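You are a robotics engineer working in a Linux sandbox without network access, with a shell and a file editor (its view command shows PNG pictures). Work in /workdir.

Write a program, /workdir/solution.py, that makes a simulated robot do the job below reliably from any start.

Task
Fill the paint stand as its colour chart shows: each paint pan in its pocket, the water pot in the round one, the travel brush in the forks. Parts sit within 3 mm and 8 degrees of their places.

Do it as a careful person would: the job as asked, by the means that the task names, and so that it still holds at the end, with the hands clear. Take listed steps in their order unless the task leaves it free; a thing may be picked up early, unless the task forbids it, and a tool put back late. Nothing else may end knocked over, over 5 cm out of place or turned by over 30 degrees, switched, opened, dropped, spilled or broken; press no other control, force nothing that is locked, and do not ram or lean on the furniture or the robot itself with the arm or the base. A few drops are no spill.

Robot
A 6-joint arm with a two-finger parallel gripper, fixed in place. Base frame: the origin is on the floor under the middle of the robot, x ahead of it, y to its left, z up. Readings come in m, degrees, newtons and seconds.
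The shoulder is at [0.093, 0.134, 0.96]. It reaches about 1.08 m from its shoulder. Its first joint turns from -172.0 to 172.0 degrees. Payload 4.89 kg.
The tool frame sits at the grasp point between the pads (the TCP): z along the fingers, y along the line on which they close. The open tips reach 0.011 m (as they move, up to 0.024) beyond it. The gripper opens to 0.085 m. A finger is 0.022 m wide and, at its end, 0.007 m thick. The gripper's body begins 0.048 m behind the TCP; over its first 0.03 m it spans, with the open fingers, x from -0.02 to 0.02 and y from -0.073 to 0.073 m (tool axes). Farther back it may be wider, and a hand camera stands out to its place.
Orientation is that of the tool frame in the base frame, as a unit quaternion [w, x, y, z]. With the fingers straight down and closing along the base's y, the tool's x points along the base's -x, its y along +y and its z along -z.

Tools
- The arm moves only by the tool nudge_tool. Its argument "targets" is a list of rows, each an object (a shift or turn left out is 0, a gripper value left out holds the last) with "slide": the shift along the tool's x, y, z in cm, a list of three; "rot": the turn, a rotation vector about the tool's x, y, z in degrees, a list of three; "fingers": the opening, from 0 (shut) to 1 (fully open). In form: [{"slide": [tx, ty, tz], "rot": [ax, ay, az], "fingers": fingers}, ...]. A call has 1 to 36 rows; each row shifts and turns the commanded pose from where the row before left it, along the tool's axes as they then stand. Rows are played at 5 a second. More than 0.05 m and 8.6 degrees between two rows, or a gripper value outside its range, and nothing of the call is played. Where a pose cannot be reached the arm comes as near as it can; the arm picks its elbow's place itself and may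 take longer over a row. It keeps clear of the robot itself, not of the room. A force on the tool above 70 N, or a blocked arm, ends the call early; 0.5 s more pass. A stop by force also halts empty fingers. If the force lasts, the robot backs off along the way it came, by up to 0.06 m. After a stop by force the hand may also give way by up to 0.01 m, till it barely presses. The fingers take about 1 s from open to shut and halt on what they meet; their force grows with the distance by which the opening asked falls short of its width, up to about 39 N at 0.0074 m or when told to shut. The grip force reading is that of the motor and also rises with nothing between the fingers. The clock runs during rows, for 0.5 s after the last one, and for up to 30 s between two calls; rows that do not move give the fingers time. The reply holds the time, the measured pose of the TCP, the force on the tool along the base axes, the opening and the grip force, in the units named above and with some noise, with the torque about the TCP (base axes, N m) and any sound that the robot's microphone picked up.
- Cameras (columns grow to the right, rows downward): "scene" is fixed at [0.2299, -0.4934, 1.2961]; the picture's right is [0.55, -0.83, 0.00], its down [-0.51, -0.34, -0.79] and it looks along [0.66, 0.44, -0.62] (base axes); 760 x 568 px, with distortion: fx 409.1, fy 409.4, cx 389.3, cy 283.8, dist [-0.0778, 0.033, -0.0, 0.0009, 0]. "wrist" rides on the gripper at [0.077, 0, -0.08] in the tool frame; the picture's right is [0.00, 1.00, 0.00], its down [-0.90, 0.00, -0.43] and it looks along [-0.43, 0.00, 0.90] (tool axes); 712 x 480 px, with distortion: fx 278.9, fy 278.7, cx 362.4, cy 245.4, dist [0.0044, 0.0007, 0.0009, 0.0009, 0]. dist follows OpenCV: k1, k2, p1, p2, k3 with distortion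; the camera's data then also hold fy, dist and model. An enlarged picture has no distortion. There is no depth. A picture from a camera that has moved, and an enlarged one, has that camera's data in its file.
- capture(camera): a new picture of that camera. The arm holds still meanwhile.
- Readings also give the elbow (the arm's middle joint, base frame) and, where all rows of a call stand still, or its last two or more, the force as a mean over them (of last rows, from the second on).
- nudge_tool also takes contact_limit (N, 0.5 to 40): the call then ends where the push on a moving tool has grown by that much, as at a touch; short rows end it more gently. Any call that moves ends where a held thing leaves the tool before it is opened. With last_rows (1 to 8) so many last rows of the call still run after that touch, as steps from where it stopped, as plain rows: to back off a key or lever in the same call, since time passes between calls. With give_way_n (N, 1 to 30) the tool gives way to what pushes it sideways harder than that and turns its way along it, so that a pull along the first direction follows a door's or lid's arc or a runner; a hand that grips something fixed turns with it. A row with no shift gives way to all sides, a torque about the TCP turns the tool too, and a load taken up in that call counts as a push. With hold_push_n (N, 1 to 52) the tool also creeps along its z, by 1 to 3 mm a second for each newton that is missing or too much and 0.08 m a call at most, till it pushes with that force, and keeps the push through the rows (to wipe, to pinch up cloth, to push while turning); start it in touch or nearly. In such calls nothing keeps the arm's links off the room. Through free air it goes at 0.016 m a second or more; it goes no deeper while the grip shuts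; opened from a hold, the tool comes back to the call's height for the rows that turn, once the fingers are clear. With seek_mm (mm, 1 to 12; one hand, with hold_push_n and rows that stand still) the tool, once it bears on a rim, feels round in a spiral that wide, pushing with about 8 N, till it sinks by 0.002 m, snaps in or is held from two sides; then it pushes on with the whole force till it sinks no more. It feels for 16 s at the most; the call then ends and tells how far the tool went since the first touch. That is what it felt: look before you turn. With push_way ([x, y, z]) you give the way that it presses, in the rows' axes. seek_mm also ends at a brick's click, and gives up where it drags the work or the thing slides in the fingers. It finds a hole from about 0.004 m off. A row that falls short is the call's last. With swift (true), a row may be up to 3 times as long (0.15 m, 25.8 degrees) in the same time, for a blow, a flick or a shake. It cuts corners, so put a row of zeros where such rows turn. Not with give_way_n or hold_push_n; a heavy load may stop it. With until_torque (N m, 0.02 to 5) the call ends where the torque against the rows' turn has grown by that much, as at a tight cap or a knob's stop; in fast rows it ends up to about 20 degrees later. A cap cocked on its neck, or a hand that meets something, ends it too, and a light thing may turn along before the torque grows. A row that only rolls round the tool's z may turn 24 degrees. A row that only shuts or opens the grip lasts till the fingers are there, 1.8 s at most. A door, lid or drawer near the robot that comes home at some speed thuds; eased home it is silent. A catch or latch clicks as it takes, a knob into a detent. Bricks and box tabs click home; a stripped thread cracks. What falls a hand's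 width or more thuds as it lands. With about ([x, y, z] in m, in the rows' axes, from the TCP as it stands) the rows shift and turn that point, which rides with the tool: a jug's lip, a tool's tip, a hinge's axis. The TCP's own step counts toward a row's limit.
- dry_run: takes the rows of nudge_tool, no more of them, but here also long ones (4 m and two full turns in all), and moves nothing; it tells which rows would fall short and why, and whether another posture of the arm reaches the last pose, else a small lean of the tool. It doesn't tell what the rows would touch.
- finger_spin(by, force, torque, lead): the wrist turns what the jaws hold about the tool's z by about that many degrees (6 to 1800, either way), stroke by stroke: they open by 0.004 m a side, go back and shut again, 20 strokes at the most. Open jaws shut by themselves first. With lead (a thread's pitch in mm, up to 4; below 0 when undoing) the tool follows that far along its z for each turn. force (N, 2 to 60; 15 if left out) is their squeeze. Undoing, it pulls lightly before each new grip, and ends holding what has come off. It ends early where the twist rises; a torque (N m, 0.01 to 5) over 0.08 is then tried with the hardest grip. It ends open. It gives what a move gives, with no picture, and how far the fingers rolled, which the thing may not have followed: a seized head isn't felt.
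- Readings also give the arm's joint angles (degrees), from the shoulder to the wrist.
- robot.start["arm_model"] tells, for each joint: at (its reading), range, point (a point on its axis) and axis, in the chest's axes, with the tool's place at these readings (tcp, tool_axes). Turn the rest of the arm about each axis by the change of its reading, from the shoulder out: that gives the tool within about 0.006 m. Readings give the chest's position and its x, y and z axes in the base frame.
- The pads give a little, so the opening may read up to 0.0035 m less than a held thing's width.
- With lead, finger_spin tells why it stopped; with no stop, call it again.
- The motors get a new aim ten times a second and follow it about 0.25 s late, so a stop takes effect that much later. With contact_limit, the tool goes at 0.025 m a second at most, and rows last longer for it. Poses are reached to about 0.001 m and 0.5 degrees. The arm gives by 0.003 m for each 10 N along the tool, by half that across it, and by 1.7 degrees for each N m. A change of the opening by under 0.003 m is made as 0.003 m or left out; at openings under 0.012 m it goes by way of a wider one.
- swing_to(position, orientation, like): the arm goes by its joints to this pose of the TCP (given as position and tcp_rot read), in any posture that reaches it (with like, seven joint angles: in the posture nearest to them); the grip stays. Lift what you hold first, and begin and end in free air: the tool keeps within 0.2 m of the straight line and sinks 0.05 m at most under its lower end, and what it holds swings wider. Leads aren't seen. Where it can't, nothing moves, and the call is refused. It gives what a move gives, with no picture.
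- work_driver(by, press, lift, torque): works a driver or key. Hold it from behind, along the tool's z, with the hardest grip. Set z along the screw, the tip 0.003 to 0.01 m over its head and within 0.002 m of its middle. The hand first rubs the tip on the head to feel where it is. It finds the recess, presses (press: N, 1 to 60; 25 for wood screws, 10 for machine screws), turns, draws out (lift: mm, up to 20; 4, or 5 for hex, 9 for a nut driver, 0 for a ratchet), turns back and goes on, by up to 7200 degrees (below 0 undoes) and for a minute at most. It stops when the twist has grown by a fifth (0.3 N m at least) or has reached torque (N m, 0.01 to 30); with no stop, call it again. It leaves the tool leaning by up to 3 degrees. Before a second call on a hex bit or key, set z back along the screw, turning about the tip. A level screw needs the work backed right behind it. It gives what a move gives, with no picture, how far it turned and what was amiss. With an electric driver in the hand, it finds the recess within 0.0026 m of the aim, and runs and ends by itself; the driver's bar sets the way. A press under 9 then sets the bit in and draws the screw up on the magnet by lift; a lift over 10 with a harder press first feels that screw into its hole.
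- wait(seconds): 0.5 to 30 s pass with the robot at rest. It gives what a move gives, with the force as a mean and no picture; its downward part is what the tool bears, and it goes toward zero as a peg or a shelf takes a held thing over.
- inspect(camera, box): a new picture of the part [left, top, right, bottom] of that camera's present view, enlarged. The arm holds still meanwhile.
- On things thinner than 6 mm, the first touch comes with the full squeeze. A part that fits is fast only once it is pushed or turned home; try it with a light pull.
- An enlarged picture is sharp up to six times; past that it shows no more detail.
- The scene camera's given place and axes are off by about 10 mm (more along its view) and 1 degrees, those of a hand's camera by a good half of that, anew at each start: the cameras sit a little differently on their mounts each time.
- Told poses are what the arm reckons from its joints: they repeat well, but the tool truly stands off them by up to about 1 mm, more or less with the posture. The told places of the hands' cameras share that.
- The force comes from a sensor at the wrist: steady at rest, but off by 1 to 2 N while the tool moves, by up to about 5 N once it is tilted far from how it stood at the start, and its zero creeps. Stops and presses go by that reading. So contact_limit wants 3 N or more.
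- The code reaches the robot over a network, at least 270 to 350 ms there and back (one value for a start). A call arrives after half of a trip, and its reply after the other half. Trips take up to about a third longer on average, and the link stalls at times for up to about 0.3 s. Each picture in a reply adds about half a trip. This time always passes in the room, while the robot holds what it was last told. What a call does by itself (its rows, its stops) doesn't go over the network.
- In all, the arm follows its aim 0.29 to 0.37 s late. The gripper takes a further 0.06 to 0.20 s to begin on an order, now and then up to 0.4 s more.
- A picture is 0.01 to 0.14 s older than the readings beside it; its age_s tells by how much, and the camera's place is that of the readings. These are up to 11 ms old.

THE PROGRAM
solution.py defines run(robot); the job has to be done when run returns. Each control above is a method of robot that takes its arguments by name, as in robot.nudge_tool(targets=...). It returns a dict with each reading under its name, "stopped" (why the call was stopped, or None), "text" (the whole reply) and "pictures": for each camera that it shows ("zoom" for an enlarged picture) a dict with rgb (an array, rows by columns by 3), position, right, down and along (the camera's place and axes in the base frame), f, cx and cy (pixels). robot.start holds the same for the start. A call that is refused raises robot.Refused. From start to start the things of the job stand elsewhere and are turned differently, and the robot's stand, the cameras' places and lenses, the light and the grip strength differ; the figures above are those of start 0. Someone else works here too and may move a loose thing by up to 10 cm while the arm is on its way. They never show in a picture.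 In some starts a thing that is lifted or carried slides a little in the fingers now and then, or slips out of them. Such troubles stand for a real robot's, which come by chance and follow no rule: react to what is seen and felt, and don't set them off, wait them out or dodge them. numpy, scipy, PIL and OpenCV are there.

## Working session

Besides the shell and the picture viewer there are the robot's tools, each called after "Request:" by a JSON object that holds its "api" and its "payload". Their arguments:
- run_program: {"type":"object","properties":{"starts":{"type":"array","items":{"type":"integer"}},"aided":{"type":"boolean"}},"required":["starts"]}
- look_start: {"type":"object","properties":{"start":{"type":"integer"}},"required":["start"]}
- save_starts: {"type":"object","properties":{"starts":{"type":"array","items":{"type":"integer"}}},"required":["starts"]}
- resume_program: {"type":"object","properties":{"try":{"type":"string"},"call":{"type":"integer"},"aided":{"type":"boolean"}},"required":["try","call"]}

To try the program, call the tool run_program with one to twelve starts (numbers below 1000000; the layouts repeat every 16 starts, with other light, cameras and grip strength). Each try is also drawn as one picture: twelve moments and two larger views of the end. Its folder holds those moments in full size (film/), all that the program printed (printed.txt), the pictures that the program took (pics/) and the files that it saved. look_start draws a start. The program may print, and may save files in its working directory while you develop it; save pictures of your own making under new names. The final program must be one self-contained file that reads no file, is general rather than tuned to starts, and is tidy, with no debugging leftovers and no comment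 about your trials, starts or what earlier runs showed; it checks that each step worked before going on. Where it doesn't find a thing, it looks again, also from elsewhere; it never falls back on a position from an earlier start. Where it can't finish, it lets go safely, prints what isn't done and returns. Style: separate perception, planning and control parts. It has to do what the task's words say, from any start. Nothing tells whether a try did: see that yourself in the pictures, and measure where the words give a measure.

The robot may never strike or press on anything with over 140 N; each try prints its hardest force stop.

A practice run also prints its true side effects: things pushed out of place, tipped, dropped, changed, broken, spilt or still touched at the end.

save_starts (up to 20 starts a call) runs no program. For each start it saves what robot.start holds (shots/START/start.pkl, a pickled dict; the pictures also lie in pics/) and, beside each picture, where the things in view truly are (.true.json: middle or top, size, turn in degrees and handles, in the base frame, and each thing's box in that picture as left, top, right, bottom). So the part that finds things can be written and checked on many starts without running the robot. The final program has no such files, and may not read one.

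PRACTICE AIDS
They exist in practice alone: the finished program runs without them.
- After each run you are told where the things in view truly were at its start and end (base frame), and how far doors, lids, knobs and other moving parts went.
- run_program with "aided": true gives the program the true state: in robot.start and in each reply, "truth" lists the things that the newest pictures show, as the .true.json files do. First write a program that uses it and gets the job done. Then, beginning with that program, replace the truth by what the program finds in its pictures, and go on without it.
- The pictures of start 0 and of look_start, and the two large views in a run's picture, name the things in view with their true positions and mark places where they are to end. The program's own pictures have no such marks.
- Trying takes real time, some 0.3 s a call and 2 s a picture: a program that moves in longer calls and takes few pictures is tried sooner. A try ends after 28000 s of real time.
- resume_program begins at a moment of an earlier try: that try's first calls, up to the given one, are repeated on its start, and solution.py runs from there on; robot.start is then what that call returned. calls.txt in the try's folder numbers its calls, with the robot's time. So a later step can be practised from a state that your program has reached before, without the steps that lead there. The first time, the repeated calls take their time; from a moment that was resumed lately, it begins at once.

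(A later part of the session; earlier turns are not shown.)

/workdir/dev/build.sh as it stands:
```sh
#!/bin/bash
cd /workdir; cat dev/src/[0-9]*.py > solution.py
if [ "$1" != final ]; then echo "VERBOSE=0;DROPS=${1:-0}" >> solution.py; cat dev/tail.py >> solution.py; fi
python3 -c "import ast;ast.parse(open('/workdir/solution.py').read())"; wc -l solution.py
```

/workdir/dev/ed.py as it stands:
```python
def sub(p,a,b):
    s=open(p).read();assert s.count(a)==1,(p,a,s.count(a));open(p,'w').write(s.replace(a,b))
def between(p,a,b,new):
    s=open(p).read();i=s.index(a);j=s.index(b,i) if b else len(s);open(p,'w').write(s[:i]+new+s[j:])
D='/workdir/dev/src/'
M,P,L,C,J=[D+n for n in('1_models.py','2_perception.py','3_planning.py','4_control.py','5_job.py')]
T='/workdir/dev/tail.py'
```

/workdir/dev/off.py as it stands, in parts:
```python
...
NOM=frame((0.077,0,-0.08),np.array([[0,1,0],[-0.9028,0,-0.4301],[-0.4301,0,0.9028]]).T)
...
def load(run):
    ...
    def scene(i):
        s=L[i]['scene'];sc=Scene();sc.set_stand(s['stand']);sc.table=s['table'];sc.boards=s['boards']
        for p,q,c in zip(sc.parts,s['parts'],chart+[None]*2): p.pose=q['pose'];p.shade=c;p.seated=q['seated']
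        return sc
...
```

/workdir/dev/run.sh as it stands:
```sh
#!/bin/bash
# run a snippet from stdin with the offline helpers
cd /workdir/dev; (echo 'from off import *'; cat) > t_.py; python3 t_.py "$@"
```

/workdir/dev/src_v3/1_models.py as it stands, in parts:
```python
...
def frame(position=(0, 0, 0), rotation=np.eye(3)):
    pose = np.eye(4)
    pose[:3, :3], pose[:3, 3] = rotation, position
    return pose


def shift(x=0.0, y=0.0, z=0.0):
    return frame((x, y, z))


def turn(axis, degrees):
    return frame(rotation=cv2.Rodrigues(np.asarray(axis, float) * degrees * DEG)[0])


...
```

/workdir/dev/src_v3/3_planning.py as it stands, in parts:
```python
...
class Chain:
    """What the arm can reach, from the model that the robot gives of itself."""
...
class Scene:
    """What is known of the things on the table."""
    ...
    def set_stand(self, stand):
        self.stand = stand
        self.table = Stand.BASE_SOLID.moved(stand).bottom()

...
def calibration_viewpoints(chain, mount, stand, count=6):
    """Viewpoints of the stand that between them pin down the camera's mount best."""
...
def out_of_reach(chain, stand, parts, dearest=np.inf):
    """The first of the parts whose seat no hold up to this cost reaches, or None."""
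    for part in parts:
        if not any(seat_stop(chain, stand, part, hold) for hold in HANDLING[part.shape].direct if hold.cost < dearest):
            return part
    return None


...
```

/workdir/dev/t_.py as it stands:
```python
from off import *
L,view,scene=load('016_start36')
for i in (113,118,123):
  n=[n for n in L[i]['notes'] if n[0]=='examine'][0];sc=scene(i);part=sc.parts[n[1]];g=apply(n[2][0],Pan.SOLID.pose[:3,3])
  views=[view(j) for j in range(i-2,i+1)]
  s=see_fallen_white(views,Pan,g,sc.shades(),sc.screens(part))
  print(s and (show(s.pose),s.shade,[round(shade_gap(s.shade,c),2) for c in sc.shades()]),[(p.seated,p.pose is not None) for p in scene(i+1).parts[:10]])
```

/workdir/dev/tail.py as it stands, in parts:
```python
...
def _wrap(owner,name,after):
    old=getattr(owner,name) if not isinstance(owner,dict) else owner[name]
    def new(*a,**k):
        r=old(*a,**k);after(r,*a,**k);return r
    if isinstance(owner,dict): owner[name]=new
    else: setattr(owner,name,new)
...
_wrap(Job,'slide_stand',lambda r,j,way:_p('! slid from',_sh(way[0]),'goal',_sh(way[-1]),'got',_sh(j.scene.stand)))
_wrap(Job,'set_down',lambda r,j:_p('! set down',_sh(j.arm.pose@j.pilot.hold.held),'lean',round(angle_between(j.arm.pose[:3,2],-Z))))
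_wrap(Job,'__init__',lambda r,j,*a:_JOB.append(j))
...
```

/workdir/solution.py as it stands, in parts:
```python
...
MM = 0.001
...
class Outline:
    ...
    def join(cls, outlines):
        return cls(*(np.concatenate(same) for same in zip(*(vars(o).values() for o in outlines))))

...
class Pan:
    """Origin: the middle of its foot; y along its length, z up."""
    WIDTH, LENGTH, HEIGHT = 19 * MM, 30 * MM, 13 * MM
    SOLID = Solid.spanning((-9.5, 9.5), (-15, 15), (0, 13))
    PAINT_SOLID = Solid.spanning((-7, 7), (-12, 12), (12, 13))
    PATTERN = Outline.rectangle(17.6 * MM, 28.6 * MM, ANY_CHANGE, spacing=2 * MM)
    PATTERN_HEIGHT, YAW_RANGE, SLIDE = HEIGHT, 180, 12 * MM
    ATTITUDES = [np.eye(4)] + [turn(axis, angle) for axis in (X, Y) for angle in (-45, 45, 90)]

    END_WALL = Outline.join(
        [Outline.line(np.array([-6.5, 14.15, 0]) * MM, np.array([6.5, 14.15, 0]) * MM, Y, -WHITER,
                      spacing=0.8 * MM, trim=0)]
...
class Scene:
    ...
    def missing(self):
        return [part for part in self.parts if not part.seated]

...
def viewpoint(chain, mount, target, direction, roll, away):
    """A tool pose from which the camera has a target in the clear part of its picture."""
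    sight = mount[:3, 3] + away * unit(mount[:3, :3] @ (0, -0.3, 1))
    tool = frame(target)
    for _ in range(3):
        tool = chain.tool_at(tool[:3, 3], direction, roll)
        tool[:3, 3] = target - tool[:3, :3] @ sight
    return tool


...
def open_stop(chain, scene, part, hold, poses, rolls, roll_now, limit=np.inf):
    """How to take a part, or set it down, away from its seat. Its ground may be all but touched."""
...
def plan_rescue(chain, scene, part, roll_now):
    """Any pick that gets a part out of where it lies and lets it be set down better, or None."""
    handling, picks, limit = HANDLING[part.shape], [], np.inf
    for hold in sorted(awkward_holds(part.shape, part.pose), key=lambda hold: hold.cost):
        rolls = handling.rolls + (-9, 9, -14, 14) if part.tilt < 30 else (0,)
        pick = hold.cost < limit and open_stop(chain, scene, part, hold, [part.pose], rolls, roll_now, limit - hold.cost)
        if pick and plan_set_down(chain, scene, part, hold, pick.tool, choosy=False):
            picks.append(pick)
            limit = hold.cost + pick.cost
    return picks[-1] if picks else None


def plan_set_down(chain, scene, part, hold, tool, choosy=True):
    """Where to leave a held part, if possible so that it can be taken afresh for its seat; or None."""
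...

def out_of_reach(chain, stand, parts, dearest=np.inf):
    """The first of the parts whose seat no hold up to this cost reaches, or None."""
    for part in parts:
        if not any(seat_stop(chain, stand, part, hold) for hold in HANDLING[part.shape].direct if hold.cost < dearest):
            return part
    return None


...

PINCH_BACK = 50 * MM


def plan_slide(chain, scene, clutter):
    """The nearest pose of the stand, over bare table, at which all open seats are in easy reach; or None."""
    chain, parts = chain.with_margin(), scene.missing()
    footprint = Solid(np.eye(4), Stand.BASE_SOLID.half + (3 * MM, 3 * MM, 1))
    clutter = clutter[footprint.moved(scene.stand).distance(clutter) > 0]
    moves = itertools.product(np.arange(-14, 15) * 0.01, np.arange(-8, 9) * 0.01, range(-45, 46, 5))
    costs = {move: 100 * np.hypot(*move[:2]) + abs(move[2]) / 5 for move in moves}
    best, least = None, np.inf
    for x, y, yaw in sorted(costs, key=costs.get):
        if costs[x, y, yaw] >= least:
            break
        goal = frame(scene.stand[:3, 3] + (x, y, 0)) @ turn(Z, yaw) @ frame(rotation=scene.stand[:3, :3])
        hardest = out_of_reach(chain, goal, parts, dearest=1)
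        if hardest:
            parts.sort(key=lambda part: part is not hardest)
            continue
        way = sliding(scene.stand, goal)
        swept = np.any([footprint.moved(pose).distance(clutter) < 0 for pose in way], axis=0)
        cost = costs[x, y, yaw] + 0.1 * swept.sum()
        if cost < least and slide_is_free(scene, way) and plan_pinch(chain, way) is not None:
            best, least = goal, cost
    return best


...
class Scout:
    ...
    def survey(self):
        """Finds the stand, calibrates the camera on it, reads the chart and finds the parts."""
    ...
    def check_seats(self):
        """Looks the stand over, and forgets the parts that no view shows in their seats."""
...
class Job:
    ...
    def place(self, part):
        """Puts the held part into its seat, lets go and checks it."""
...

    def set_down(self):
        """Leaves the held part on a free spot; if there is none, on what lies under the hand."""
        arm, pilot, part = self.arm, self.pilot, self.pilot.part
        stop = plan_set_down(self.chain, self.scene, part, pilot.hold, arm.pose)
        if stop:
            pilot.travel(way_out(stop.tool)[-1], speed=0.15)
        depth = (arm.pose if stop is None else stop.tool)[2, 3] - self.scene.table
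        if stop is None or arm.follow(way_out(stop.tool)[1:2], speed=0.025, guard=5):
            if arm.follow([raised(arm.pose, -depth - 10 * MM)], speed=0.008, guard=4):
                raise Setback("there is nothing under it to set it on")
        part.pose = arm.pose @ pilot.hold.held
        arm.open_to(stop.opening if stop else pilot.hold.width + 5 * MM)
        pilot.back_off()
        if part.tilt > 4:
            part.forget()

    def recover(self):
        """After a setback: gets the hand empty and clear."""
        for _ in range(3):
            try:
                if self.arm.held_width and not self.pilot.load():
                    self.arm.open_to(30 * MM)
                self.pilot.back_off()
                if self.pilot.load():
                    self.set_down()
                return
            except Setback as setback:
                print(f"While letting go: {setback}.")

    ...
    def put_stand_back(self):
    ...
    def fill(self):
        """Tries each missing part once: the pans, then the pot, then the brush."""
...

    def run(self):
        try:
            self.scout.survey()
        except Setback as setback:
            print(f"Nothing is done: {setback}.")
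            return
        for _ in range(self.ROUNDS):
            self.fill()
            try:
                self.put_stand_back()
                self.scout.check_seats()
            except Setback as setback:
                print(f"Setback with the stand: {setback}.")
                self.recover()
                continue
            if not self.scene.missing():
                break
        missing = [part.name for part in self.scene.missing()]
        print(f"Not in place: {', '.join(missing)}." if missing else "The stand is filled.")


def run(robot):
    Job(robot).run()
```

```bash
cd /workdir/dev; cat moves.py | head -20; ./run.sh <<'E'
import json
for s in range(16):
    f=glob.glob(f'/workdir/shots/{s}/start.pkl')
    st=pickle.load(open(f[0],'rb'));ch=Chain(st)
    tr=[t for g in glob.glob(f'/workdir/shots/{s}/pics/*scene*.true.json') for t in (lambda j:j if isinstance(j,list) else j.get('things',j))(json.load(open(g))) if t['name']=='paint stand'][0]
    c=np.array(tr.get('centre') or tr.get('middle'));stand=frame((c[0],c[1],.769))@turn(Z,tr['yaw'])@shift(y=-.014)
    r=[]
    for dx in (-.1,-.05,0,.05,.1):
        S2=shift(dx)@stand;sc=Scene();sc.set_stand(S2)
        r.append((len(calibration_viewpoints(ch,NOM,S2,40)),int(out_of_reach(ch,S2,sc.parts) is not None)))
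    print(s,c[:2],tr['yaw'],r,flush=True)
E
```

```text
from off import *
for d in sorted(glob.glob(f'/workdir/runs/{sys.argv[1]}*')):
    L=pickle.load(open(d+'/log.pkl','rb'));last={}
    for i,e in enumerate(L):
        for t in e['truth'] or []:
            n=t['name'];c=np.array(t['centre'])
            if n in last and np.linalg.norm(c-last[n][0])>.012 and abs(c[2]-last[n][0][2])<.0015 and c[2]<.783+.04*('stand' in n):
                j=last[n][1];print(d[-11:],n,'moved',np.round(c-last[n][0],3),'t',L[j]['t'],e['t'],'calls',L[j]['call'],e['call'],'hand dist',[round(float(np.linalg.norm(x['tool'][:3,3]-last[n][0])),3) for x in L[j:i+1]][-4:])
            last[n]=(c,i)
0 [ 0.832 -0.072] 20.0 [(40, 0), (40, 0), (40, 0), (40, 0), (40, 1)]
1 [ 0.771 -0.113] -90.0 [(40, 0), (40, 0), (40, 0), (40, 0), (40, 0)]
2 [ 0.849 -0.035] 13.0 [(40, 0), (40, 0), (40, 0), (40, 0), (40, 1)]
3 [0.774 0.007] -161.0 [(40, 0), (40, 0), (40, 0), (40, 0), (40, 0)]
4 [ 0.92  -0.058] 80.0 [(40, 1), (40, 1), (40, 1), (28, 1), (18, 1)]
5 [0.796 0.046] 160.0 [(40, 0), (40, 0), (40, 0), (40, 0), (40, 0)]
6 [0.738 0.087] 1.0 [(40, 0), (40, 0), (40, 0), (40, 0), (40, 0)]
7 [ 0.792 -0.053] -155.0 [(40, 0), (40, 0), (40, 0), (40, 0), (40, 0)]
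8 [0.892 0.004] -19.0 [(40, 0), (40, 0), (40, 0), (40, 0), (35, 1)]
9 [ 0.771 -0.054] -176.0 [(40, 0), (40, 0), (40, 0), (40, 0), (40, 0)]
10 [ 0.959 -0.048] -178.0 [(40, 0), (40, 1), (40, 1), (28, 1), (14, 1)]
11 [0.906 0.063] 11.0 [(40, 0), (40, 0), (40, 0), (40, 1), (27, 1)]
12 [ 0.907 -0.102] 65.0 [(40, 1), (40, 1), (40, 1), (34, 1), (22, 1)]
13 [ 0.865 -0.072] -163.0 [(40, 0), (40, 0), (40, 0), (40, 1), (38, 1)]
14 [0.863 0.052] 168.0 [(40, 0), (40, 0), (40, 0), (40, 1), (37, 1)]
15 [ 0.862 -0.052] -78.0 [(40, 0), (40, 0), (40, 0), (40, 0), (40, 0)]
```

```bash
cd /workdir/dev; python3 - <<'E'
from ed import *
sub(M,"    WIDTH, LENGTH, HEIGHT = 19 * MM, 30 * MM, 13 * MM\n","    WIDTH, HEIGHT = 19 * MM, 13 * MM\n")
sub(L,"\n\nPINCH_BACK = 50 * MM\n\n\ndef plan_slide","\n\ndef plan_slide")
sub(L,"def out_of_reach(chain","PINCH_BACK = 50 * MM        # how far back the hand stands before and after it pinches the chart\n\n\ndef out_of_reach(chain")
sub(L,"""        pick = hold.cost < limit and open_stop(chain, scene, part, hold, [part.pose], rolls, roll_now, limit - hold.cost)
""","""        spare = limit - hold.cost
        pick = spare > 0 and open_stop(chain, scene, part, hold, [part.pose], rolls, roll_now, spare)
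""")
sub(J,'''    def set_down(self):
        """Leaves the held part on a free spot; if there is none, on what lies under the hand."""
        arm, pilot, part = self.arm, self.pilot, self.pilot.part
        stop = plan_set_down(self.chain, self.scene, part, pilot.hold, arm.pose)
''','''    def set_down(self, here=False):
        """Leaves the held part on a free spot; if there is none, or if told so, on what lies under the hand."""
        arm, pilot, part = self.arm, self.pilot, self.pilot.part
        stop = None if here else plan_set_down(self.chain, self.scene, part, pilot.hold, arm.pose)
''')
sub(J,'''        for _ in range(3):
            try:
                if self.arm.held_width and not self.pilot.load():''','''        for here in (False, False, True):
            try:
                if self.arm.held_width and not self.pilot.load():''')
sub(J,"                    self.set_down()\n                return","                    self.set_down(here)\n                return")
between(J,"    def run(self):\n        try:","def run(robot)",'''    def wind_up(self):
        """Puts the stand back and looks it over from clear above. Returns whether all is seen in place."""
        try:
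            self.put_stand_back()
            self.scout.check_seats()
        except Setback as setback:
            print(f"Setback with the stand: {setback}.")
            self.recover()
            return False
        return not self.scene.missing()

    def run(self):
        try:
            self.scout.survey()
        except Setback as setback:
            print(f"Nothing is done: {setback}.")
            return
        for _ in range(self.ROUNDS):
            self.fill()
            if self.wind_up():
                print("The stand is filled.")
                return
        print(f"Not done: {', '.join(part.name for part in self.scene.missing()) or 'the last check'}.")


''')
sub(T,"_wrap(Job,'set_down',lambda r,j:","_wrap(Job,'set_down',lambda r,j,*a:")
E
./build.sh final; tail -45 ../solution.py; cp ../solution.py final_v1.py
cat > chk.py <<'E'
"""check pasted/true end states: reads 'truly, at the end' lines from stdin"""
import sys,re,numpy as np
N='yellow red purple teal brown orange pink blue green black'.split()
E
ls ../runs/016_start33
```

```text
2178 solution.py
            self.scout.locate_stand(next(self.scout.stand_views(1)))
            way = sliding(self.scene.stand, self.scene.stand @ self.way_back)
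            while way and not (slide_is_free(self.scene, way) and plan_pinch(self.chain, way) is not None):
                way.pop()
            if len(way) > 1:
                self.slide_stand(way)

    # --- all of it -----------------------------------------------------------

    def fill(self):
        """Tries each missing part once: the pans, then the pot, then the brush."""
        tried = []
        while waiting := [part for part in self.scene.missing() if part not in tried]:
            waiting = [part for part in waiting if part.shape is waiting[0].shape]
            part = easiest(self.chain, self.scene, waiting, self.pilot.roll())
            self.fit(part)
            tried.append(part)

    def wind_up(self):
        """Puts the stand back and looks it over from clear above. Returns whether all is seen in place."""
        try:
            self.put_stand_back()
            self.scout.check_seats()
        except Setback as setback:
            print(f"Setback with the stand: {setback}.")
            self.recover()
            return False
        return not self.scene.missing()

    def run(self):
        try:
            self.scout.survey()
        except Setback as setback:
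            print(f"Nothing is done: {setback}.")
            return
        for _ in range(self.ROUNDS):
            self.fill()
            if self.wind_up():
                print("The stand is filled.")
                return
        print(f"Not done: {', '.join(part.name for part in self.scene.missing()) or 'the last check'}.")


def run(robot):
    Job(robot).run()
calls.txt
film
film.png
log.pkl
log.txt
pics
printed.txt
solution.py
```

Request:
{"api": "run_program", "payload": {"starts": [100,101,102,103,104,105,106,107,108,109,110,111]}}

```text
start 100: the program ran to its end; ended at 622 s after 237 calls; force stops 0; side effects: none; picture: runs/017_start100/film.png
truly, at the start (base frame, m): paint stand middle [0.92, -0.057, 0.813], turned 80.0 degrees; yellow paint pan middle [0.919, 0.231, 0.772], turned -85.0 degrees; orange paint pan middle [0.86, -0.341, 0.772], turned -97.0 degrees; red paint pan middle [0.87, 0.2, 0.772], turned -42.0 degrees; pink paint pan middle [0.808, -0.244, 0.772], turned -109.0 degrees; purple paint pan middle [0.92, 0.195, 0.772], turned -105.0 degrees; blue paint pan middle [0.856, 0.25, 0.772], turned 142.0 degrees; teal paint pan middle [0.868, -0.252, 0.772], turned -84.0 degrees; green paint pan middle [0.895, 0.138, 0.772], turned -73.0 degrees; brown paint pan middle [0.855, -0.307, 0.772], turned -104.0 degrees; black paint pan middle [0.826, 0.193, 0.772], turned -90.0 degrees; water pot middle [0.791, -0.339, 0.782], turned -99.0 degrees; travel brush middle [0.913, -0.315, 0.782], turned -99.0 degrees
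truly, at the end (base frame, m): paint stand middle [0.92, -0.062, 0.813], turned 94.0 degrees; yellow paint pan middle [0.907, -0.151, 0.77], turned 94.0 degrees; orange paint pan middle [0.959, -0.147, 0.77], turned -86.0 degrees; red paint pan middle [0.905, -0.12, 0.77], turned -86.0 degrees; pink paint pan middle [0.956, -0.116, 0.77], turned -86.0 degrees; purple paint pan middle [0.903, -0.089, 0.77], turned 94.0 degrees; blue paint pan middle [0.954, -0.086, 0.77], turned 94.0 degrees; teal paint pan middle [0.9, -0.059, 0.77], turned -86.0 degrees; green paint pan middle [0.951, -0.055, 0.77], turned -86.0 degrees; brown paint pan middle [0.898, -0.027, 0.77], turned -86.0 degrees; black paint pan middle [0.949, -0.024, 0.77], turned 94.0 degrees; water pot middle [0.904, 0.021, 0.78], turned -66.0 degrees; travel brush middle [0.989, -0.052, 0.785], turned 94.0 degrees; pan board middle [0.87, 0.195, 0.758], turned -90.0 degrees; front bumper middle [1.093, -0.023, 0.751], turned -12.0 degrees; rear bumper middle [1.117, 0.01, 0.751], turned -49.0 degrees
The stand is filled.

start 101: the program ran to its end; ended at 536 s after 216 calls; force stops 0; side effects: none; picture: runs/017_start101/film.png
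truly, at the start (base frame, m): paint stand middle [0.796, 0.046, 0.815], turned 160.0 degrees; yellow paint pan middle [0.775, 0.245, 0.772], turned 9.0 degrees; orange paint pan middle [0.788, -0.25, 0.772], turned -88.0 degrees; red paint pan middle [0.722, 0.241, 0.772], turned 5.0 degrees; pink paint pan middle [0.714, -0.143, 0.772], turned -100.0 degrees; purple paint pan middle [0.82, 0.295, 0.772], turned -105.0 degrees; blue paint pan middle [0.721, 0.319, 0.772], turned -130.0 degrees; teal paint pan middle [0.774, -0.141, 0.772], turned -75.0 degrees; green paint pan middle [0.818, 0.241, 0.772], turned -65.0 degrees; brown paint pan middle [0.77, -0.197, 0.772], turned -95.0 degrees; black paint pan middle [0.775, 0.315, 0.772], turned 180.0 degrees; water pot middle [0.712, -0.239, 0.782], turned -90.0 degrees; travel brush middle [0.828, -0.196, 0.782], turned -90.0 degrees; brush board middle [0.77, -0.195, 0.768], turned -90.0 degrees
truly, at the end (base frame, m): paint stand middle [0.796, 0.045, 0.815], turned 160.0 degrees; yellow paint pan middle [0.873, -0.002, 0.771], turned -20.0 degrees; orange paint pan middle [0.89, 0.046, 0.772], turned -20.0 degrees; red paint pan middle [0.843, 0.008, 0.771], turned -20.0 degrees; pink paint pan middle [0.861, 0.057, 0.772], turned -20.0 degrees; purple paint pan middle [0.814, 0.019, 0.771], turned 160.0 degrees; blue paint pan middle [0.832, 0.068, 0.772], turned 160.0 degrees; teal paint pan middle [0.785, 0.029, 0.771], turned -20.0 degrees; green paint pan middle [0.803, 0.078, 0.772], turned -20.0 degrees; brown paint pan middle [0.756, 0.04, 0.771], turned -20.0 degrees; black paint pan middle [0.774, 0.089, 0.772], turned 159.0 degrees; water pot middle [0.714, 0.066, 0.781], turned -70.0 degrees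; travel brush middle [0.815, 0.113, 0.788], turned 160.0 degrees; pan board middle [0.77, 0.295, 0.758], turned -90.0 degrees; front bumper middle [0.949, 0.079, 0.752], turned -6.0 degrees; wood chip middle [0.978, 0.024, 0.751], turned -102.0 degrees
The stand is filled.

start 102: the program ran to its end; ended at 559 s after 219 calls; force stops 0; side effects: none; picture: runs/017_start102/film.png
truly, at the start (base frame, m): paint stand middle [0.738, 0.087, 0.813], turned 1.0 degrees; yellow paint pan middle [0.77, 0.347, 0.772], turned -82.0 degrees; orange paint pan middle [0.718, -0.249, 0.772], turned -10.0 degrees; red paint pan middle [0.672, 0.241, 0.772], turned 5.0 degrees; pink paint pan middle [0.664, -0.143, 0.772], turned -100.0 degrees; purple paint pan middle [0.77, 0.295, 0.772], turned -105.0 degrees; blue paint pan middle [0.721, 0.328, 0.772], turned -172.0 degrees; teal paint pan middle [0.724, -0.141, 0.772], turned -75.0 degrees; green paint pan middle [0.719, 0.255, 0.772], turned -25.0 degrees; brown paint pan middle [0.734, -0.19, 0.772], turned -30.0 degrees; black paint pan middle [0.676, 0.293, 0.772], turned -90.0 degrees; water pot middle [0.662, -0.239, 0.782], turned -90.0 degrees; travel brush middle [0.778, -0.196, 0.782], turned -90.0 degrees; pan board middle [0.72, 0.295, 0.758], turned -90.0 degrees
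truly, at the end (base frame, m): paint stand middle [0.737, 0.087, 0.813], turned 2.0 degrees; yellow paint pan middle [0.649, 0.104, 0.77], turned 2.0 degrees; orange paint pan middle [0.65, 0.053, 0.77], turned 1.0 degrees; red paint pan middle [0.68, 0.105, 0.77], turned -179.0 degrees; pink paint pan middle [0.681, 0.054, 0.77], turned 2.0 degrees; purple paint pan middle [0.711, 0.106, 0.77], turned -178.0 degrees; blue paint pan middle [0.713, 0.054, 0.77], turned -178.0 degrees; teal paint pan middle [0.742, 0.107, 0.77], turned 2.0 degrees; green paint pan middle [0.744, 0.055, 0.77], turned -179.0 degrees; brown paint pan middle [0.773, 0.107, 0.77], turned 2.0 degrees; black paint pan middle [0.775, 0.056, 0.77], turned -178.0 degrees; water pot middle [0.821, 0.099, 0.78], turned -66.0 degrees; travel brush middle [0.744, 0.018, 0.785], turned 2.0 degrees; wood chip middle [0.928, 0.024, 0.751], turned -102.0 degrees; front bumper middle [0.943, 0.077, 0.751], turned -12.0 degrees; brush board middle [0.72, -0.195, 0.768], turned -90.0 degrees
The stand is filled.

start 103: the program ran to its end; ended at 635 s after 229 calls; force stops 0; side effects: none; picture: runs/017_start103/film.png
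truly, at the start (base frame, m): paint stand middle [0.792, -0.053, 0.813], turned -155.0 degrees; yellow paint pan middle [0.82, 0.247, 0.772], turned -82.0 degrees; orange paint pan middle [0.761, -0.347, 0.772], turned -5.0 degrees; red paint pan middle [0.811, 0.147, 0.772], turned 82.0 degrees; pink paint pan middle [0.698, -0.246, 0.772], turned -95.0 degrees; purple paint pan middle [0.79, 0.196, 0.772], turned 166.0 degrees; blue paint pan middle [0.739, 0.236, 0.772], turned 170.0 degrees; teal paint pan middle [0.758, -0.239, 0.772], turned -70.0 degrees; green paint pan middle [0.764, 0.144, 0.772], turned -124.0 degrees; brown paint pan middle [0.758, -0.295, 0.772], turned -90.0 degrees; black paint pan middle [0.726, 0.193, 0.772], turned -90.0 degrees; water pot middle [0.704, -0.342, 0.782], turned -85.0 degrees; travel brush middle [0.816, -0.29, 0.782], turned -85.0 degrees
truly, at the end (base frame, m): paint stand middle [0.793, -0.053, 0.813], turned -155.0 degrees; yellow paint pan middle [0.882, -0.034, 0.77], turned -155.0 degrees; orange paint pan middle [0.86, 0.013, 0.77], turned 25.0 degrees; red paint pan middle [0.853, -0.047, 0.77], turned 25.0 degrees; pink paint pan middle [0.832, 0.0, 0.77], turned -155.0 degrees; purple paint pan middle [0.825, -0.059, 0.77], turned -156.0 degrees; blue paint pan middle [0.804, -0.013, 0.77], turned -155.0 degrees; teal paint pan middle [0.796, -0.073, 0.77], turned 24.0 degrees; green paint pan middle [0.775, -0.025, 0.77], turned -155.0 degrees; brown paint pan middle [0.768, -0.085, 0.77], turned -155.0 degrees; black paint pan middle [0.747, -0.039, 0.77], turned -156.0 degrees; water pot middle [0.721, -0.097, 0.78], turned -51.0 degrees; travel brush middle [0.759, 0.008, 0.785], turned -155.0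 degrees; pan board middle [0.77, 0.195, 0.758], turned -90.0 degrees; wood chip middle [0.978, -0.077, 0.751], turned -102.0 degrees; front bumper middle [0.993, -0.023, 0.751], turned -12.0 degrees
The stand is filled.

start 104: the program ran to its end; ended at 540 s after 220 calls; force stops 0; side effects: none; picture: runs/017_start104/film.png
truly, at the start (base frame, m): paint stand middle [0.892, 0.005, 0.813], turned -19.0 degrees; yellow paint pan middle [0.92, 0.297, 0.772], turned -82.0 degrees; orange paint pan middle [0.864, -0.297, 0.772], turned 0.0 degrees; red paint pan middle [0.879, 0.253, 0.772], turned 43.0 degrees; pink paint pan middle [0.792, -0.202, 0.772], turned -90.0 degrees; purple paint pan middle [0.876, 0.304, 0.772], turned 162.0 degrees; blue paint pan middle [0.824, 0.295, 0.772], turned -20.0 degrees; teal paint pan middle [0.851, -0.19, 0.772], turned -65.0 degrees; green paint pan middle [0.918, 0.191, 0.772], turned -65.0 degrees; brown paint pan middle [0.873, -0.241, 0.772], turned -109.0 degrees; black paint pan middle [0.859, 0.201, 0.772], turned -179.0 degrees; water pot middle [0.807, -0.297, 0.782], turned -80.0 degrees; travel brush middle [0.914, -0.234, 0.782], turned -80.0 degrees
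truly, at the end (base frame, m): paint stand middle [0.89, 0.006, 0.813], turned -19.0 degrees; yellow paint pan middle [0.813, 0.052, 0.77], turned -18.0 degrees; orange paint pan middle [0.797, 0.003, 0.77], turned -19.0 degrees; red paint pan middle [0.842, 0.043, 0.77], turned -19.0 degrees; pink paint pan middle [0.826, -0.007, 0.77], turned -18.0 degrees; purple paint pan middle [0.872, 0.033, 0.77], turned 161.0 degrees; blue paint pan middle [0.856, -0.016, 0.77], turned -18.0 degrees; teal paint pan middle [0.902, 0.023, 0.77], turned -18.0 degrees; green paint pan middle [0.884, -0.026, 0.77], turned -18.0 degrees; brown paint pan middle [0.931, 0.013, 0.77], turned -19.0 degrees; black paint pan middle [0.914, -0.036, 0.77], turned -18.0 degrees; water pot middle [0.973, -0.011, 0.78], turned -55.0 degrees; travel brush middle [0.873, -0.061, 0.785], turned -18.0 degrees; wood chip middle [1.078, -0.026, 0.751], turned -102.0 degrees; brush board middle [0.857, -0.244, 0.768], turned -80.0 degrees; front bumper middle [1.093, 0.027, 0.751], turned -12.0 degrees
The stand is filled.

start 105: the program ran to its end; ended at 550 s after 220 calls; force stops 0; side effects: none; picture: runs/017_start105/film.png
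truly, at the start (base frame, m): paint stand middle [0.771, -0.054, 0.813], turned -176.0 degrees; yellow paint pan middle [0.82, 0.247, 0.772], turned -82.0 degrees; orange paint pan middle [0.758, -0.344, 0.772], turned -9.0 degrees; red paint pan middle [0.722, 0.141, 0.772], turned 5.0 degrees; pink paint pan middle [0.702, -0.239, 0.772], turned -99.0 degrees; purple paint pan middle [0.82, 0.195, 0.772], turned -105.0 degrees; blue paint pan middle [0.772, 0.196, 0.772], turned 2.0 degrees; teal paint pan middle [0.762, -0.236, 0.772], turned -74.0 degrees; green paint pan middle [0.818, 0.141, 0.772], turned -65.0 degrees; brown paint pan middle [0.759, -0.292, 0.772], turned -94.0 degrees; black paint pan middle [0.734, 0.23, 0.772], turned 153.0 degrees; water pot middle [0.702, -0.335, 0.782], turned -89.0 degrees; travel brush middle [0.818, -0.29, 0.782], turned -89.0 degrees; pan board middle [0.77, 0.195, 0.758], turned -90.0 degrees; brush board middle [0.759, -0.29, 0.768], turned -89.0 degrees
truly, at the end (base frame, m): paint stand middle [0.771, -0.054, 0.813], turned -176.0 degrees; yellow paint pan middle [0.86, -0.068, 0.77], turned -176.0 degrees; orange paint pan middle [0.856, -0.016, 0.77], turned 4.0 degrees; red paint pan middle [0.83, -0.07, 0.77], turned 4.0 degrees; pink paint pan middle [0.826, -0.018, 0.77], turned -176.0 degrees; purple paint pan middle [0.798, -0.071, 0.77], turned -176.0 degrees; blue paint pan middle [0.794, -0.02, 0.77], turned 3.0 degrees; teal paint pan middle [0.767, -0.074, 0.77], turned 4.0 degrees; green paint pan middle [0.763, -0.023, 0.77], turned 4.0 degrees; brown paint pan middle [0.737, -0.076, 0.77], turned 4.0 degrees; black paint pan middle [0.733, -0.024, 0.77], turned -176.0 degrees; water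 pot middle [0.688, -0.069, 0.78], turned -65.0 degrees; travel brush middle [0.761, 0.015, 0.785], turned -176.0 degrees; pan board middle [0.77, 0.195, 0.758], turned -90.0 degrees; front bumper middle [0.993, -0.023, 0.751], turned -12.0 degrees; wood chip middle [0.978, -0.076, 0.751], turned -102.0 degrees
The stand is filled.

start 106: the program ran to its end; ended at 759 s after 275 calls; force stops 0; side effects: none; picture: runs/017_start106/film.png
truly, at the start (base frame, m): paint stand middle [0.959, -0.048, 0.813], turned -178.0 degrees; yellow paint pan middle [0.927, 0.246, 0.772], turned -87.0 degrees; orange paint pan middle [0.895, -0.354, 0.772], turned -8.0 degrees; red paint pan middle [0.872, 0.141, 0.772], turned 5.0 degrees; pink paint pan middle [0.838, -0.25, 0.772], turned -98.0 degrees; purple paint pan middle [0.944, 0.2, 0.772], turned -65.0 degrees; blue paint pan middle [0.874, 0.245, 0.772], turned -20.0 degrees; teal paint pan middle [0.898, -0.246, 0.772], turned -73.0 degrees; green paint pan middle [0.968, 0.141, 0.772], turned -65.0 degrees; brown paint pan middle [0.896, -0.302, 0.772], turned -93.0 degrees; black paint pan middle [0.914, 0.163, 0.772], turned -89.0 degrees; water pot middle [0.839, -0.346, 0.782], turned -88.0 degrees; travel brush middle [0.954, -0.299, 0.782], turned -88.0 degrees
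truly, at the end (base frame, m): paint stand middle [0.891, -0.046, 0.813], turned 137.0 degrees; yellow paint pan middle [0.942, -0.12, 0.77], turned 137.0 degrees; orange paint pan middle [0.977, -0.082, 0.77], turned -44.0 degrees; red paint pan middle [0.92, -0.099, 0.77], turned -43.0 degrees; pink paint pan middle [0.955, -0.062, 0.77], turned -43.0 degrees; purple paint pan middle [0.897, -0.078, 0.77], turned 137.0 degrees; blue paint pan middle [0.932, -0.04, 0.77], turned -43.0 degrees; teal paint pan middle [0.874, -0.057, 0.77], turned 137.0 degrees; green paint pan middle [0.91, -0.02, 0.77], turned -43.0 degrees; brown paint pan middle [0.852, -0.035, 0.77], turned -43.0 degrees; black paint pan middle [0.887, 0.002, 0.77], turned 136.0 degrees; water pot middle [0.823, 0.005, 0.78], turned -73.0 degrees; travel brush middle [0.935, 0.008, 0.785], turned 137.0 degrees; pan board middle [0.92, 0.195, 0.758], turned -90.0 degrees; front bumper middle [1.143, -0.023, 0.751], turned -12.0 degrees; wood chip middle [1.128, -0.076, 0.751], turned -102.0 degrees
The stand is filled.

start 107: the program ran to its end; ended at 579 s after 217 calls; force stops 0; side effects: none; picture: runs/017_start107/film.png
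truly, at the start (base frame, m): paint stand middle [0.906, 0.063, 0.813], turned 11.0 degrees; yellow paint pan middle [0.92, 0.347, 0.772], turned -82.0 degrees; orange paint pan middle [0.856, -0.244, 0.772], turned -4.0 degrees; red paint pan middle [0.877, 0.3, 0.772], turned 6.0 degrees; pink paint pan middle [0.792, -0.144, 0.772], turned -94.0 degrees; purple paint pan middle [0.92, 0.295, 0.772], turned -105.0 degrees; blue paint pan middle [0.838, 0.345, 0.772], turned 56.0 degrees; teal paint pan middle [0.851, -0.136, 0.772], turned -69.0 degrees; green paint pan middle [0.894, 0.243, 0.772], turned -103.0 degrees; brown paint pan middle [0.836, -0.192, 0.772], turned 1.0 degrees; black paint pan middle [0.826, 0.293, 0.772], turned -90.0 degrees; water pot middle [0.8, -0.24, 0.782], turned -84.0 degrees; travel brush middle [0.911, -0.185, 0.782], turned -84.0 degrees
truly, at the end (base frame, m): paint stand middle [0.906, 0.063, 0.813], turned 10.0 degrees; yellow paint pan middle [0.816, 0.066, 0.77], turned 10.0 degrees; orange paint pan middle [0.824, 0.015, 0.77], turned 10.0 degrees; red paint pan middle [0.847, 0.072, 0.77], turned -170.0 degrees; pink paint pan middle [0.855, 0.021, 0.77], turned 10.0 degrees; purple paint pan middle [0.876, 0.077, 0.77], turned 10.0 degrees; blue paint pan middle [0.885, 0.026, 0.77], turned 10.0 degrees; teal paint pan middle [0.907, 0.083, 0.77], turned 11.0 degrees; green paint pan middle [0.916, 0.032, 0.77], turned -170.0 degrees; brown paint pan middle [0.938, 0.089, 0.77], turned 10.0 degrees; black paint pan middle [0.947, 0.038, 0.77], turned -170.0 degrees; water pot middle [0.987, 0.088, 0.78], turned -73.0 degrees; travel brush middle [0.922, -0.004, 0.785], turned 11.0 degrees; wood chip middle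 [1.078, 0.023, 0.751], turned -102.0 degrees; front bumper middle [1.093, 0.077, 0.751], turned -12.0 degrees; brush board middle [0.853, -0.19, 0.768], turned -84.0 degrees
The stand is filled.

start 108: the program ran to its end; ended at 666 s after 254 calls; force stops 0; side effects: none; picture: runs/017_start108/film.png
truly, at the start (base frame, m): paint stand middle [0.907, -0.102, 0.813], turned 65.0 degrees; yellow paint pan middle [0.92, 0.197, 0.772], turned -82.0 degrees; orange paint pan middle [0.868, -0.399, 0.772], turned -10.0 degrees; red paint pan middle [0.821, 0.117, 0.772], turned 129.0 degrees; pink paint pan middle [0.814, -0.293, 0.772], turned -100.0 degrees; purple paint pan middle [0.92, 0.145, 0.772], turned -105.0 degrees; blue paint pan middle [0.824, 0.195, 0.772], turned -20.0 degrees; teal paint pan middle [0.874, -0.291, 0.772], turned -75.0 degrees; green paint pan middle [0.918, 0.091, 0.772], turned -65.0 degrees; brown paint pan middle [0.87, -0.347, 0.772], turned -95.0 degrees; black paint pan middle [0.87, 0.153, 0.772], turned 153.0 degrees; water pot middle [0.812, -0.389, 0.782], turned -90.0 degrees; travel brush middle [0.928, -0.346, 0.782], turned -90.0 degrees; pan board middle [0.87, 0.145, 0.758], turned -90.0 degrees
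truly, at the end (base frame, m): paint stand middle [0.908, -0.097, 0.813], turned 55.0 degrees; yellow paint pan middle [0.841, -0.158, 0.77], turned 55.0 degrees; orange paint pan middle [0.884, -0.188, 0.77], turned 55.0 degrees; red paint pan middle [0.859, -0.133, 0.77], turned -125.0 degrees; pink paint pan middle [0.901, -0.163, 0.77], turned 55.0 degrees; purple paint pan middle [0.877, -0.108, 0.77], turned -125.0 degrees; blue paint pan middle [0.919, -0.137, 0.77], turned 55.0 degrees; teal paint pan middle [0.895, -0.082, 0.77], turned 55.0 degrees; green paint pan middle [0.937, -0.112, 0.77], turned 55.0 degrees; brown paint pan middle [0.913, -0.057, 0.77], turned 55.0 degrees; black paint pan middle [0.955, -0.087, 0.77], turned -125.0 degrees; water pot middle [0.948, -0.023, 0.78], turned -53.0 degrees; travel brush middle [0.967, -0.133, 0.785], turned 55.0 degrees; brush board middle [0.87, -0.345, 0.768], turned -90.0 degrees; wood chip middle [1.078, -0.127, 0.751], turned -102.0 degrees; front bumper middle [1.093, -0.073, 0.751], turned -12.0 degrees
Setback with pan 4 of the front row: the fingers did not close on it.
The stand is filled.

start 109: the program ran to its end; ended at 561 s after 223 calls; force stops 0; side effects: none; picture: runs/017_start109/film.png
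truly, at the start (base frame, m): paint stand middle [0.865, -0.072, 0.813], turned -163.0 degrees; yellow paint pan middle [0.854, 0.2, 0.772], turned 172.0 degrees; orange paint pan middle [0.858, -0.403, 0.772], turned 26.0 degrees; red paint pan middle [0.772, 0.091, 0.772], turned 5.0 degrees; pink paint pan middle [0.758, -0.315, 0.772], turned -89.0 degrees; purple paint pan middle [0.87, 0.145, 0.772], turned -105.0 degrees; blue paint pan middle [0.774, 0.195, 0.772], turned -20.0 degrees; teal paint pan middle [0.817, -0.302, 0.772], turned -64.0 degrees; green paint pan middle [0.868, 0.091, 0.772], turned -65.0 degrees; brown paint pan middle [0.823, -0.357, 0.772], turned -84.0 degrees; black paint pan middle [0.787, 0.14, 0.772], turned 44.0 degrees; water pot middle [0.774, -0.409, 0.782], turned -79.0 degrees; travel brush middle [0.88, -0.345, 0.782], turned -79.0 degrees
truly, at the end (base frame, m): paint stand middle [0.867, -0.069, 0.813], turned -164.0 degrees; yellow paint pan middle [0.957, -0.063, 0.77], turned -164.0 degrees; orange paint pan middle [0.943, -0.014, 0.77], turned 16.0 degrees; red paint pan middle [0.927, -0.072, 0.77], turned 16.0 degrees; pink paint pan middle [0.913, -0.022, 0.77], turned 16.0 degrees; purple paint pan middle [0.898, -0.08, 0.77], turned -164.0 degrees; blue paint pan middle [0.883, -0.031, 0.77], turned 16.0 degrees; teal paint pan middle [0.868, -0.089, 0.77], turned 16.0 degrees; green paint pan middle [0.854, -0.04, 0.77], turned -164.0 degrees; brown paint pan middle [0.837, -0.098, 0.77], turned 16.0 degrees; black paint pan middle [0.823, -0.048, 0.77], turned 16.0 degrees; water pot middle [0.788, -0.102, 0.78], turned -60.0 degrees; travel brush middle [0.841, -0.004, 0.785], turned -164.0 degrees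; wood chip middle [1.028, -0.127, 0.751], turned -102.0 degrees; front bumper middle [1.043, -0.073, 0.751], turned -12.0 degrees; axle bar middle [1.083, -0.12, 0.751], turned -80.0 degrees
The stand is filled.

start 110: the program ran to its end; ended at 576 s after 222 calls; force stops 0; side effects: none; picture: runs/017_start110/film.png
truly, at the start (base frame, m): paint stand middle [0.863, 0.052, 0.813], turned 168.0 degrees; yellow paint pan middle [0.87, 0.347, 0.772], turned -82.0 degrees; orange paint pan middle [0.81, -0.244, 0.772], turned 5.0 degrees; red paint pan middle [0.819, 0.251, 0.772], turned -134.0 degrees; pink paint pan middle [0.731, -0.155, 0.772], turned -85.0 degrees; purple paint pan middle [0.869, 0.248, 0.772], turned 139.0 degrees; blue paint pan middle [0.856, 0.311, 0.772], turned -99.0 degrees; teal paint pan middle [0.789, -0.138, 0.772], turned -60.0 degrees; green paint pan middle [0.77, 0.244, 0.772], turned -157.0 degrees; brown paint pan middle [0.782, -0.192, 0.772], turned 130.0 degrees; black paint pan middle [0.776, 0.293, 0.772], turned -90.0 degrees; water pot middle [0.754, -0.248, 0.782], turned -75.0 degrees; travel brush middle [0.855, -0.177, 0.782], turned -75.0 degrees
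truly, at the end (base frame, m): paint stand middle [0.864, 0.052, 0.813], turned 168.0 degrees; yellow paint pan middle [0.946, 0.015, 0.77], turned -13.0 degrees; orange paint pan middle [0.957, 0.065, 0.77], turned -12.0 degrees; red paint pan middle [0.916, 0.021, 0.77], turned 168.0 degrees; pink paint pan middle [0.927, 0.072, 0.77], turned -12.0 degrees; purple paint pan middle [0.886, 0.028, 0.77], turned 168.0 degrees; blue paint pan middle [0.897, 0.079, 0.77], turned 168.0 degrees; teal paint pan middle [0.856, 0.034, 0.77], turned -12.0 degrees; green paint pan middle [0.866, 0.085, 0.77], turned 168.0 degrees; brown paint pan middle [0.825, 0.041, 0.77], turned 168.0 degrees; black paint pan middle [0.836, 0.091, 0.77], turned 168.0 degrees; water pot middle [0.78, 0.06, 0.78], turned -50.0 degrees; travel brush middle [0.873, 0.121, 0.785], turned 168.0 degrees; pan board middle [0.82, 0.295, 0.758], turned -90.0 degrees; front bumper middle [1.043, 0.077, 0.751], turned -12.0 degrees; rear bumper middle [1.067, 0.11, 0.751], turned -49.0 degrees
The stand is filled.

start 111: the program ran to its end; ended at 518 s after 222 calls; force stops 0; side effects: none; picture: runs/017_start111/film.png
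truly, at the start (base frame, m): paint stand middle [0.862, -0.051, 0.813], turned -78.0 degrees; yellow paint pan middle [0.871, 0.243, 0.772], turned -175.0 degrees; orange paint pan middle [0.829, -0.346, 0.772], turned -11.0 degrees; red paint pan middle [0.822, 0.141, 0.772], turned 5.0 degrees; pink paint pan middle [0.776, -0.24, 0.772], turned -101.0 degrees; purple paint pan middle [0.92, 0.195, 0.772], turned -105.0 degrees; blue paint pan middle [0.824, 0.245, 0.772], turned -20.0 degrees; teal paint pan middle [0.836, -0.239, 0.772], turned -76.0 degrees; green paint pan middle [0.918, 0.141, 0.772], turned -65.0 degrees; brown paint pan middle [0.832, -0.294, 0.772], turned -96.0 degrees; black paint pan middle [0.826, 0.193, 0.772], turned -90.0 degrees; water pot middle [0.773, -0.336, 0.782], turned -91.0 degrees; travel brush middle [0.89, -0.294, 0.782], turned -91.0 degrees
truly, at the end (base frame, m): paint stand middle [0.862, -0.05, 0.813], turned -78.0 degrees; yellow paint pan middle [0.863, 0.04, 0.77], turned 102.0 degrees; orange paint pan middle [0.812, 0.03, 0.77], turned -78.0 degrees; red paint pan middle [0.869, 0.009, 0.77], turned -79.0 degrees; pink paint pan middle [0.818, -0.001, 0.77], turned -79.0 degrees; purple paint pan middle [0.876, -0.021, 0.77], turned -79.0 degrees; blue paint pan middle [0.825, -0.031, 0.77], turned -79.0 degrees; teal paint pan middle [0.882, -0.051, 0.77], turned -78.0 degrees; green paint pan middle [0.831, -0.061, 0.77], turned -78.0 degrees; brown paint pan middle [0.888, -0.082, 0.77], turned -78.0 degrees; black paint pan middle [0.837, -0.092, 0.77], turned -78.0 degrees; water pot middle [0.889, -0.131, 0.78], turned -71.0 degrees; travel brush middle [0.795, -0.069, 0.785], turned -78.0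 degrees; pan board middle [0.87, 0.195, 0.758], turned -90.0 degrees; brush board middle [0.832, -0.292, 0.768], turned -91.0 degrees; front bumper middle [1.093, -0.023, 0.751], turned -12.0 degrees
The stand is filled.
```

```bash
cd /workdir; ls; ls runs | tail -20; ls runs/017_start106; cat runs/017_start106/printed.txt; head -60 runs/017_start106/calls.txt
```

```text
dev
pics
runs
shots
solution.py
start0
015_start36
015_start44
016_start33
016_start36
016_start49
016_start55
016_start59
016_start62
017_start100
017_start101
017_start102
017_start103
017_start104
017_start105
017_start106
017_start107
017_start108
017_start109
017_start110
017_start111
calls.txt
film
film.png
pics
printed.txt
solution.py
The stand is filled.
1 4.1 s nudge_tool
2 4.5 s inspect
3 14.5 s nudge_tool
4 14.8 s inspect
5 21.0 s nudge_tool
6 21.4 s inspect
7 26.7 s nudge_tool
8 27.1 s inspect
9 33.4 s nudge_tool
10 33.8 s inspect
11 37.9 s nudge_tool
12 38.3 s inspect
13 42.6 s nudge_tool
14 43.0 s inspect
15 51.2 s nudge_tool
16 51.6 s inspect
17 58.9 s nudge_tool
18 59.2 s inspect
19 67.1 s nudge_tool
20 67.4 s inspect
21 75.4 s nudge_tool
22 75.8 s inspect
23 79.3 s nudge_tool
24 79.7 s inspect
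25 112.0 s nudge_tool
26 118.5 s nudge_tool
27 118.8 s inspect
28 122.4 s nudge_tool
29 124.5 s nudge_tool
30 132.3 s nudge_tool
31 134.1 s nudge_tool
32 136.4 s nudge_tool
33 142.9 s nudge_tool
34 145.1 s nudge_tool
35 145.5 s inspect
36 148.2 s nudge_tool
37 156.5 s nudge_tool
38 157.8 s nudge_tool
39 158.2 s inspect
40 161.8 s nudge_tool
41 164.2 s nudge_tool
42 167.2 s nudge_tool
43 175.9 s nudge_tool
44 177.3 s nudge_tool
45 177.7 s inspect
46 182.4 s nudge_tool
47 182.7 s inspect
48 183.2 s inspect
49 185.3 s nudge_tool
50 188.2 s nudge_tool
51 190.1 s nudge_tool
52 193.0 s nudge_tool
53 193.5 s inspect
54 195.5 s nudge_tool
55 201.6 s nudge_tool
56 201.9 s inspect
57 205.3 s nudge_tool
58 207.7 s nudge_tool
59 210.7 s nudge_tool
60 216.7 s nudge_tool
```

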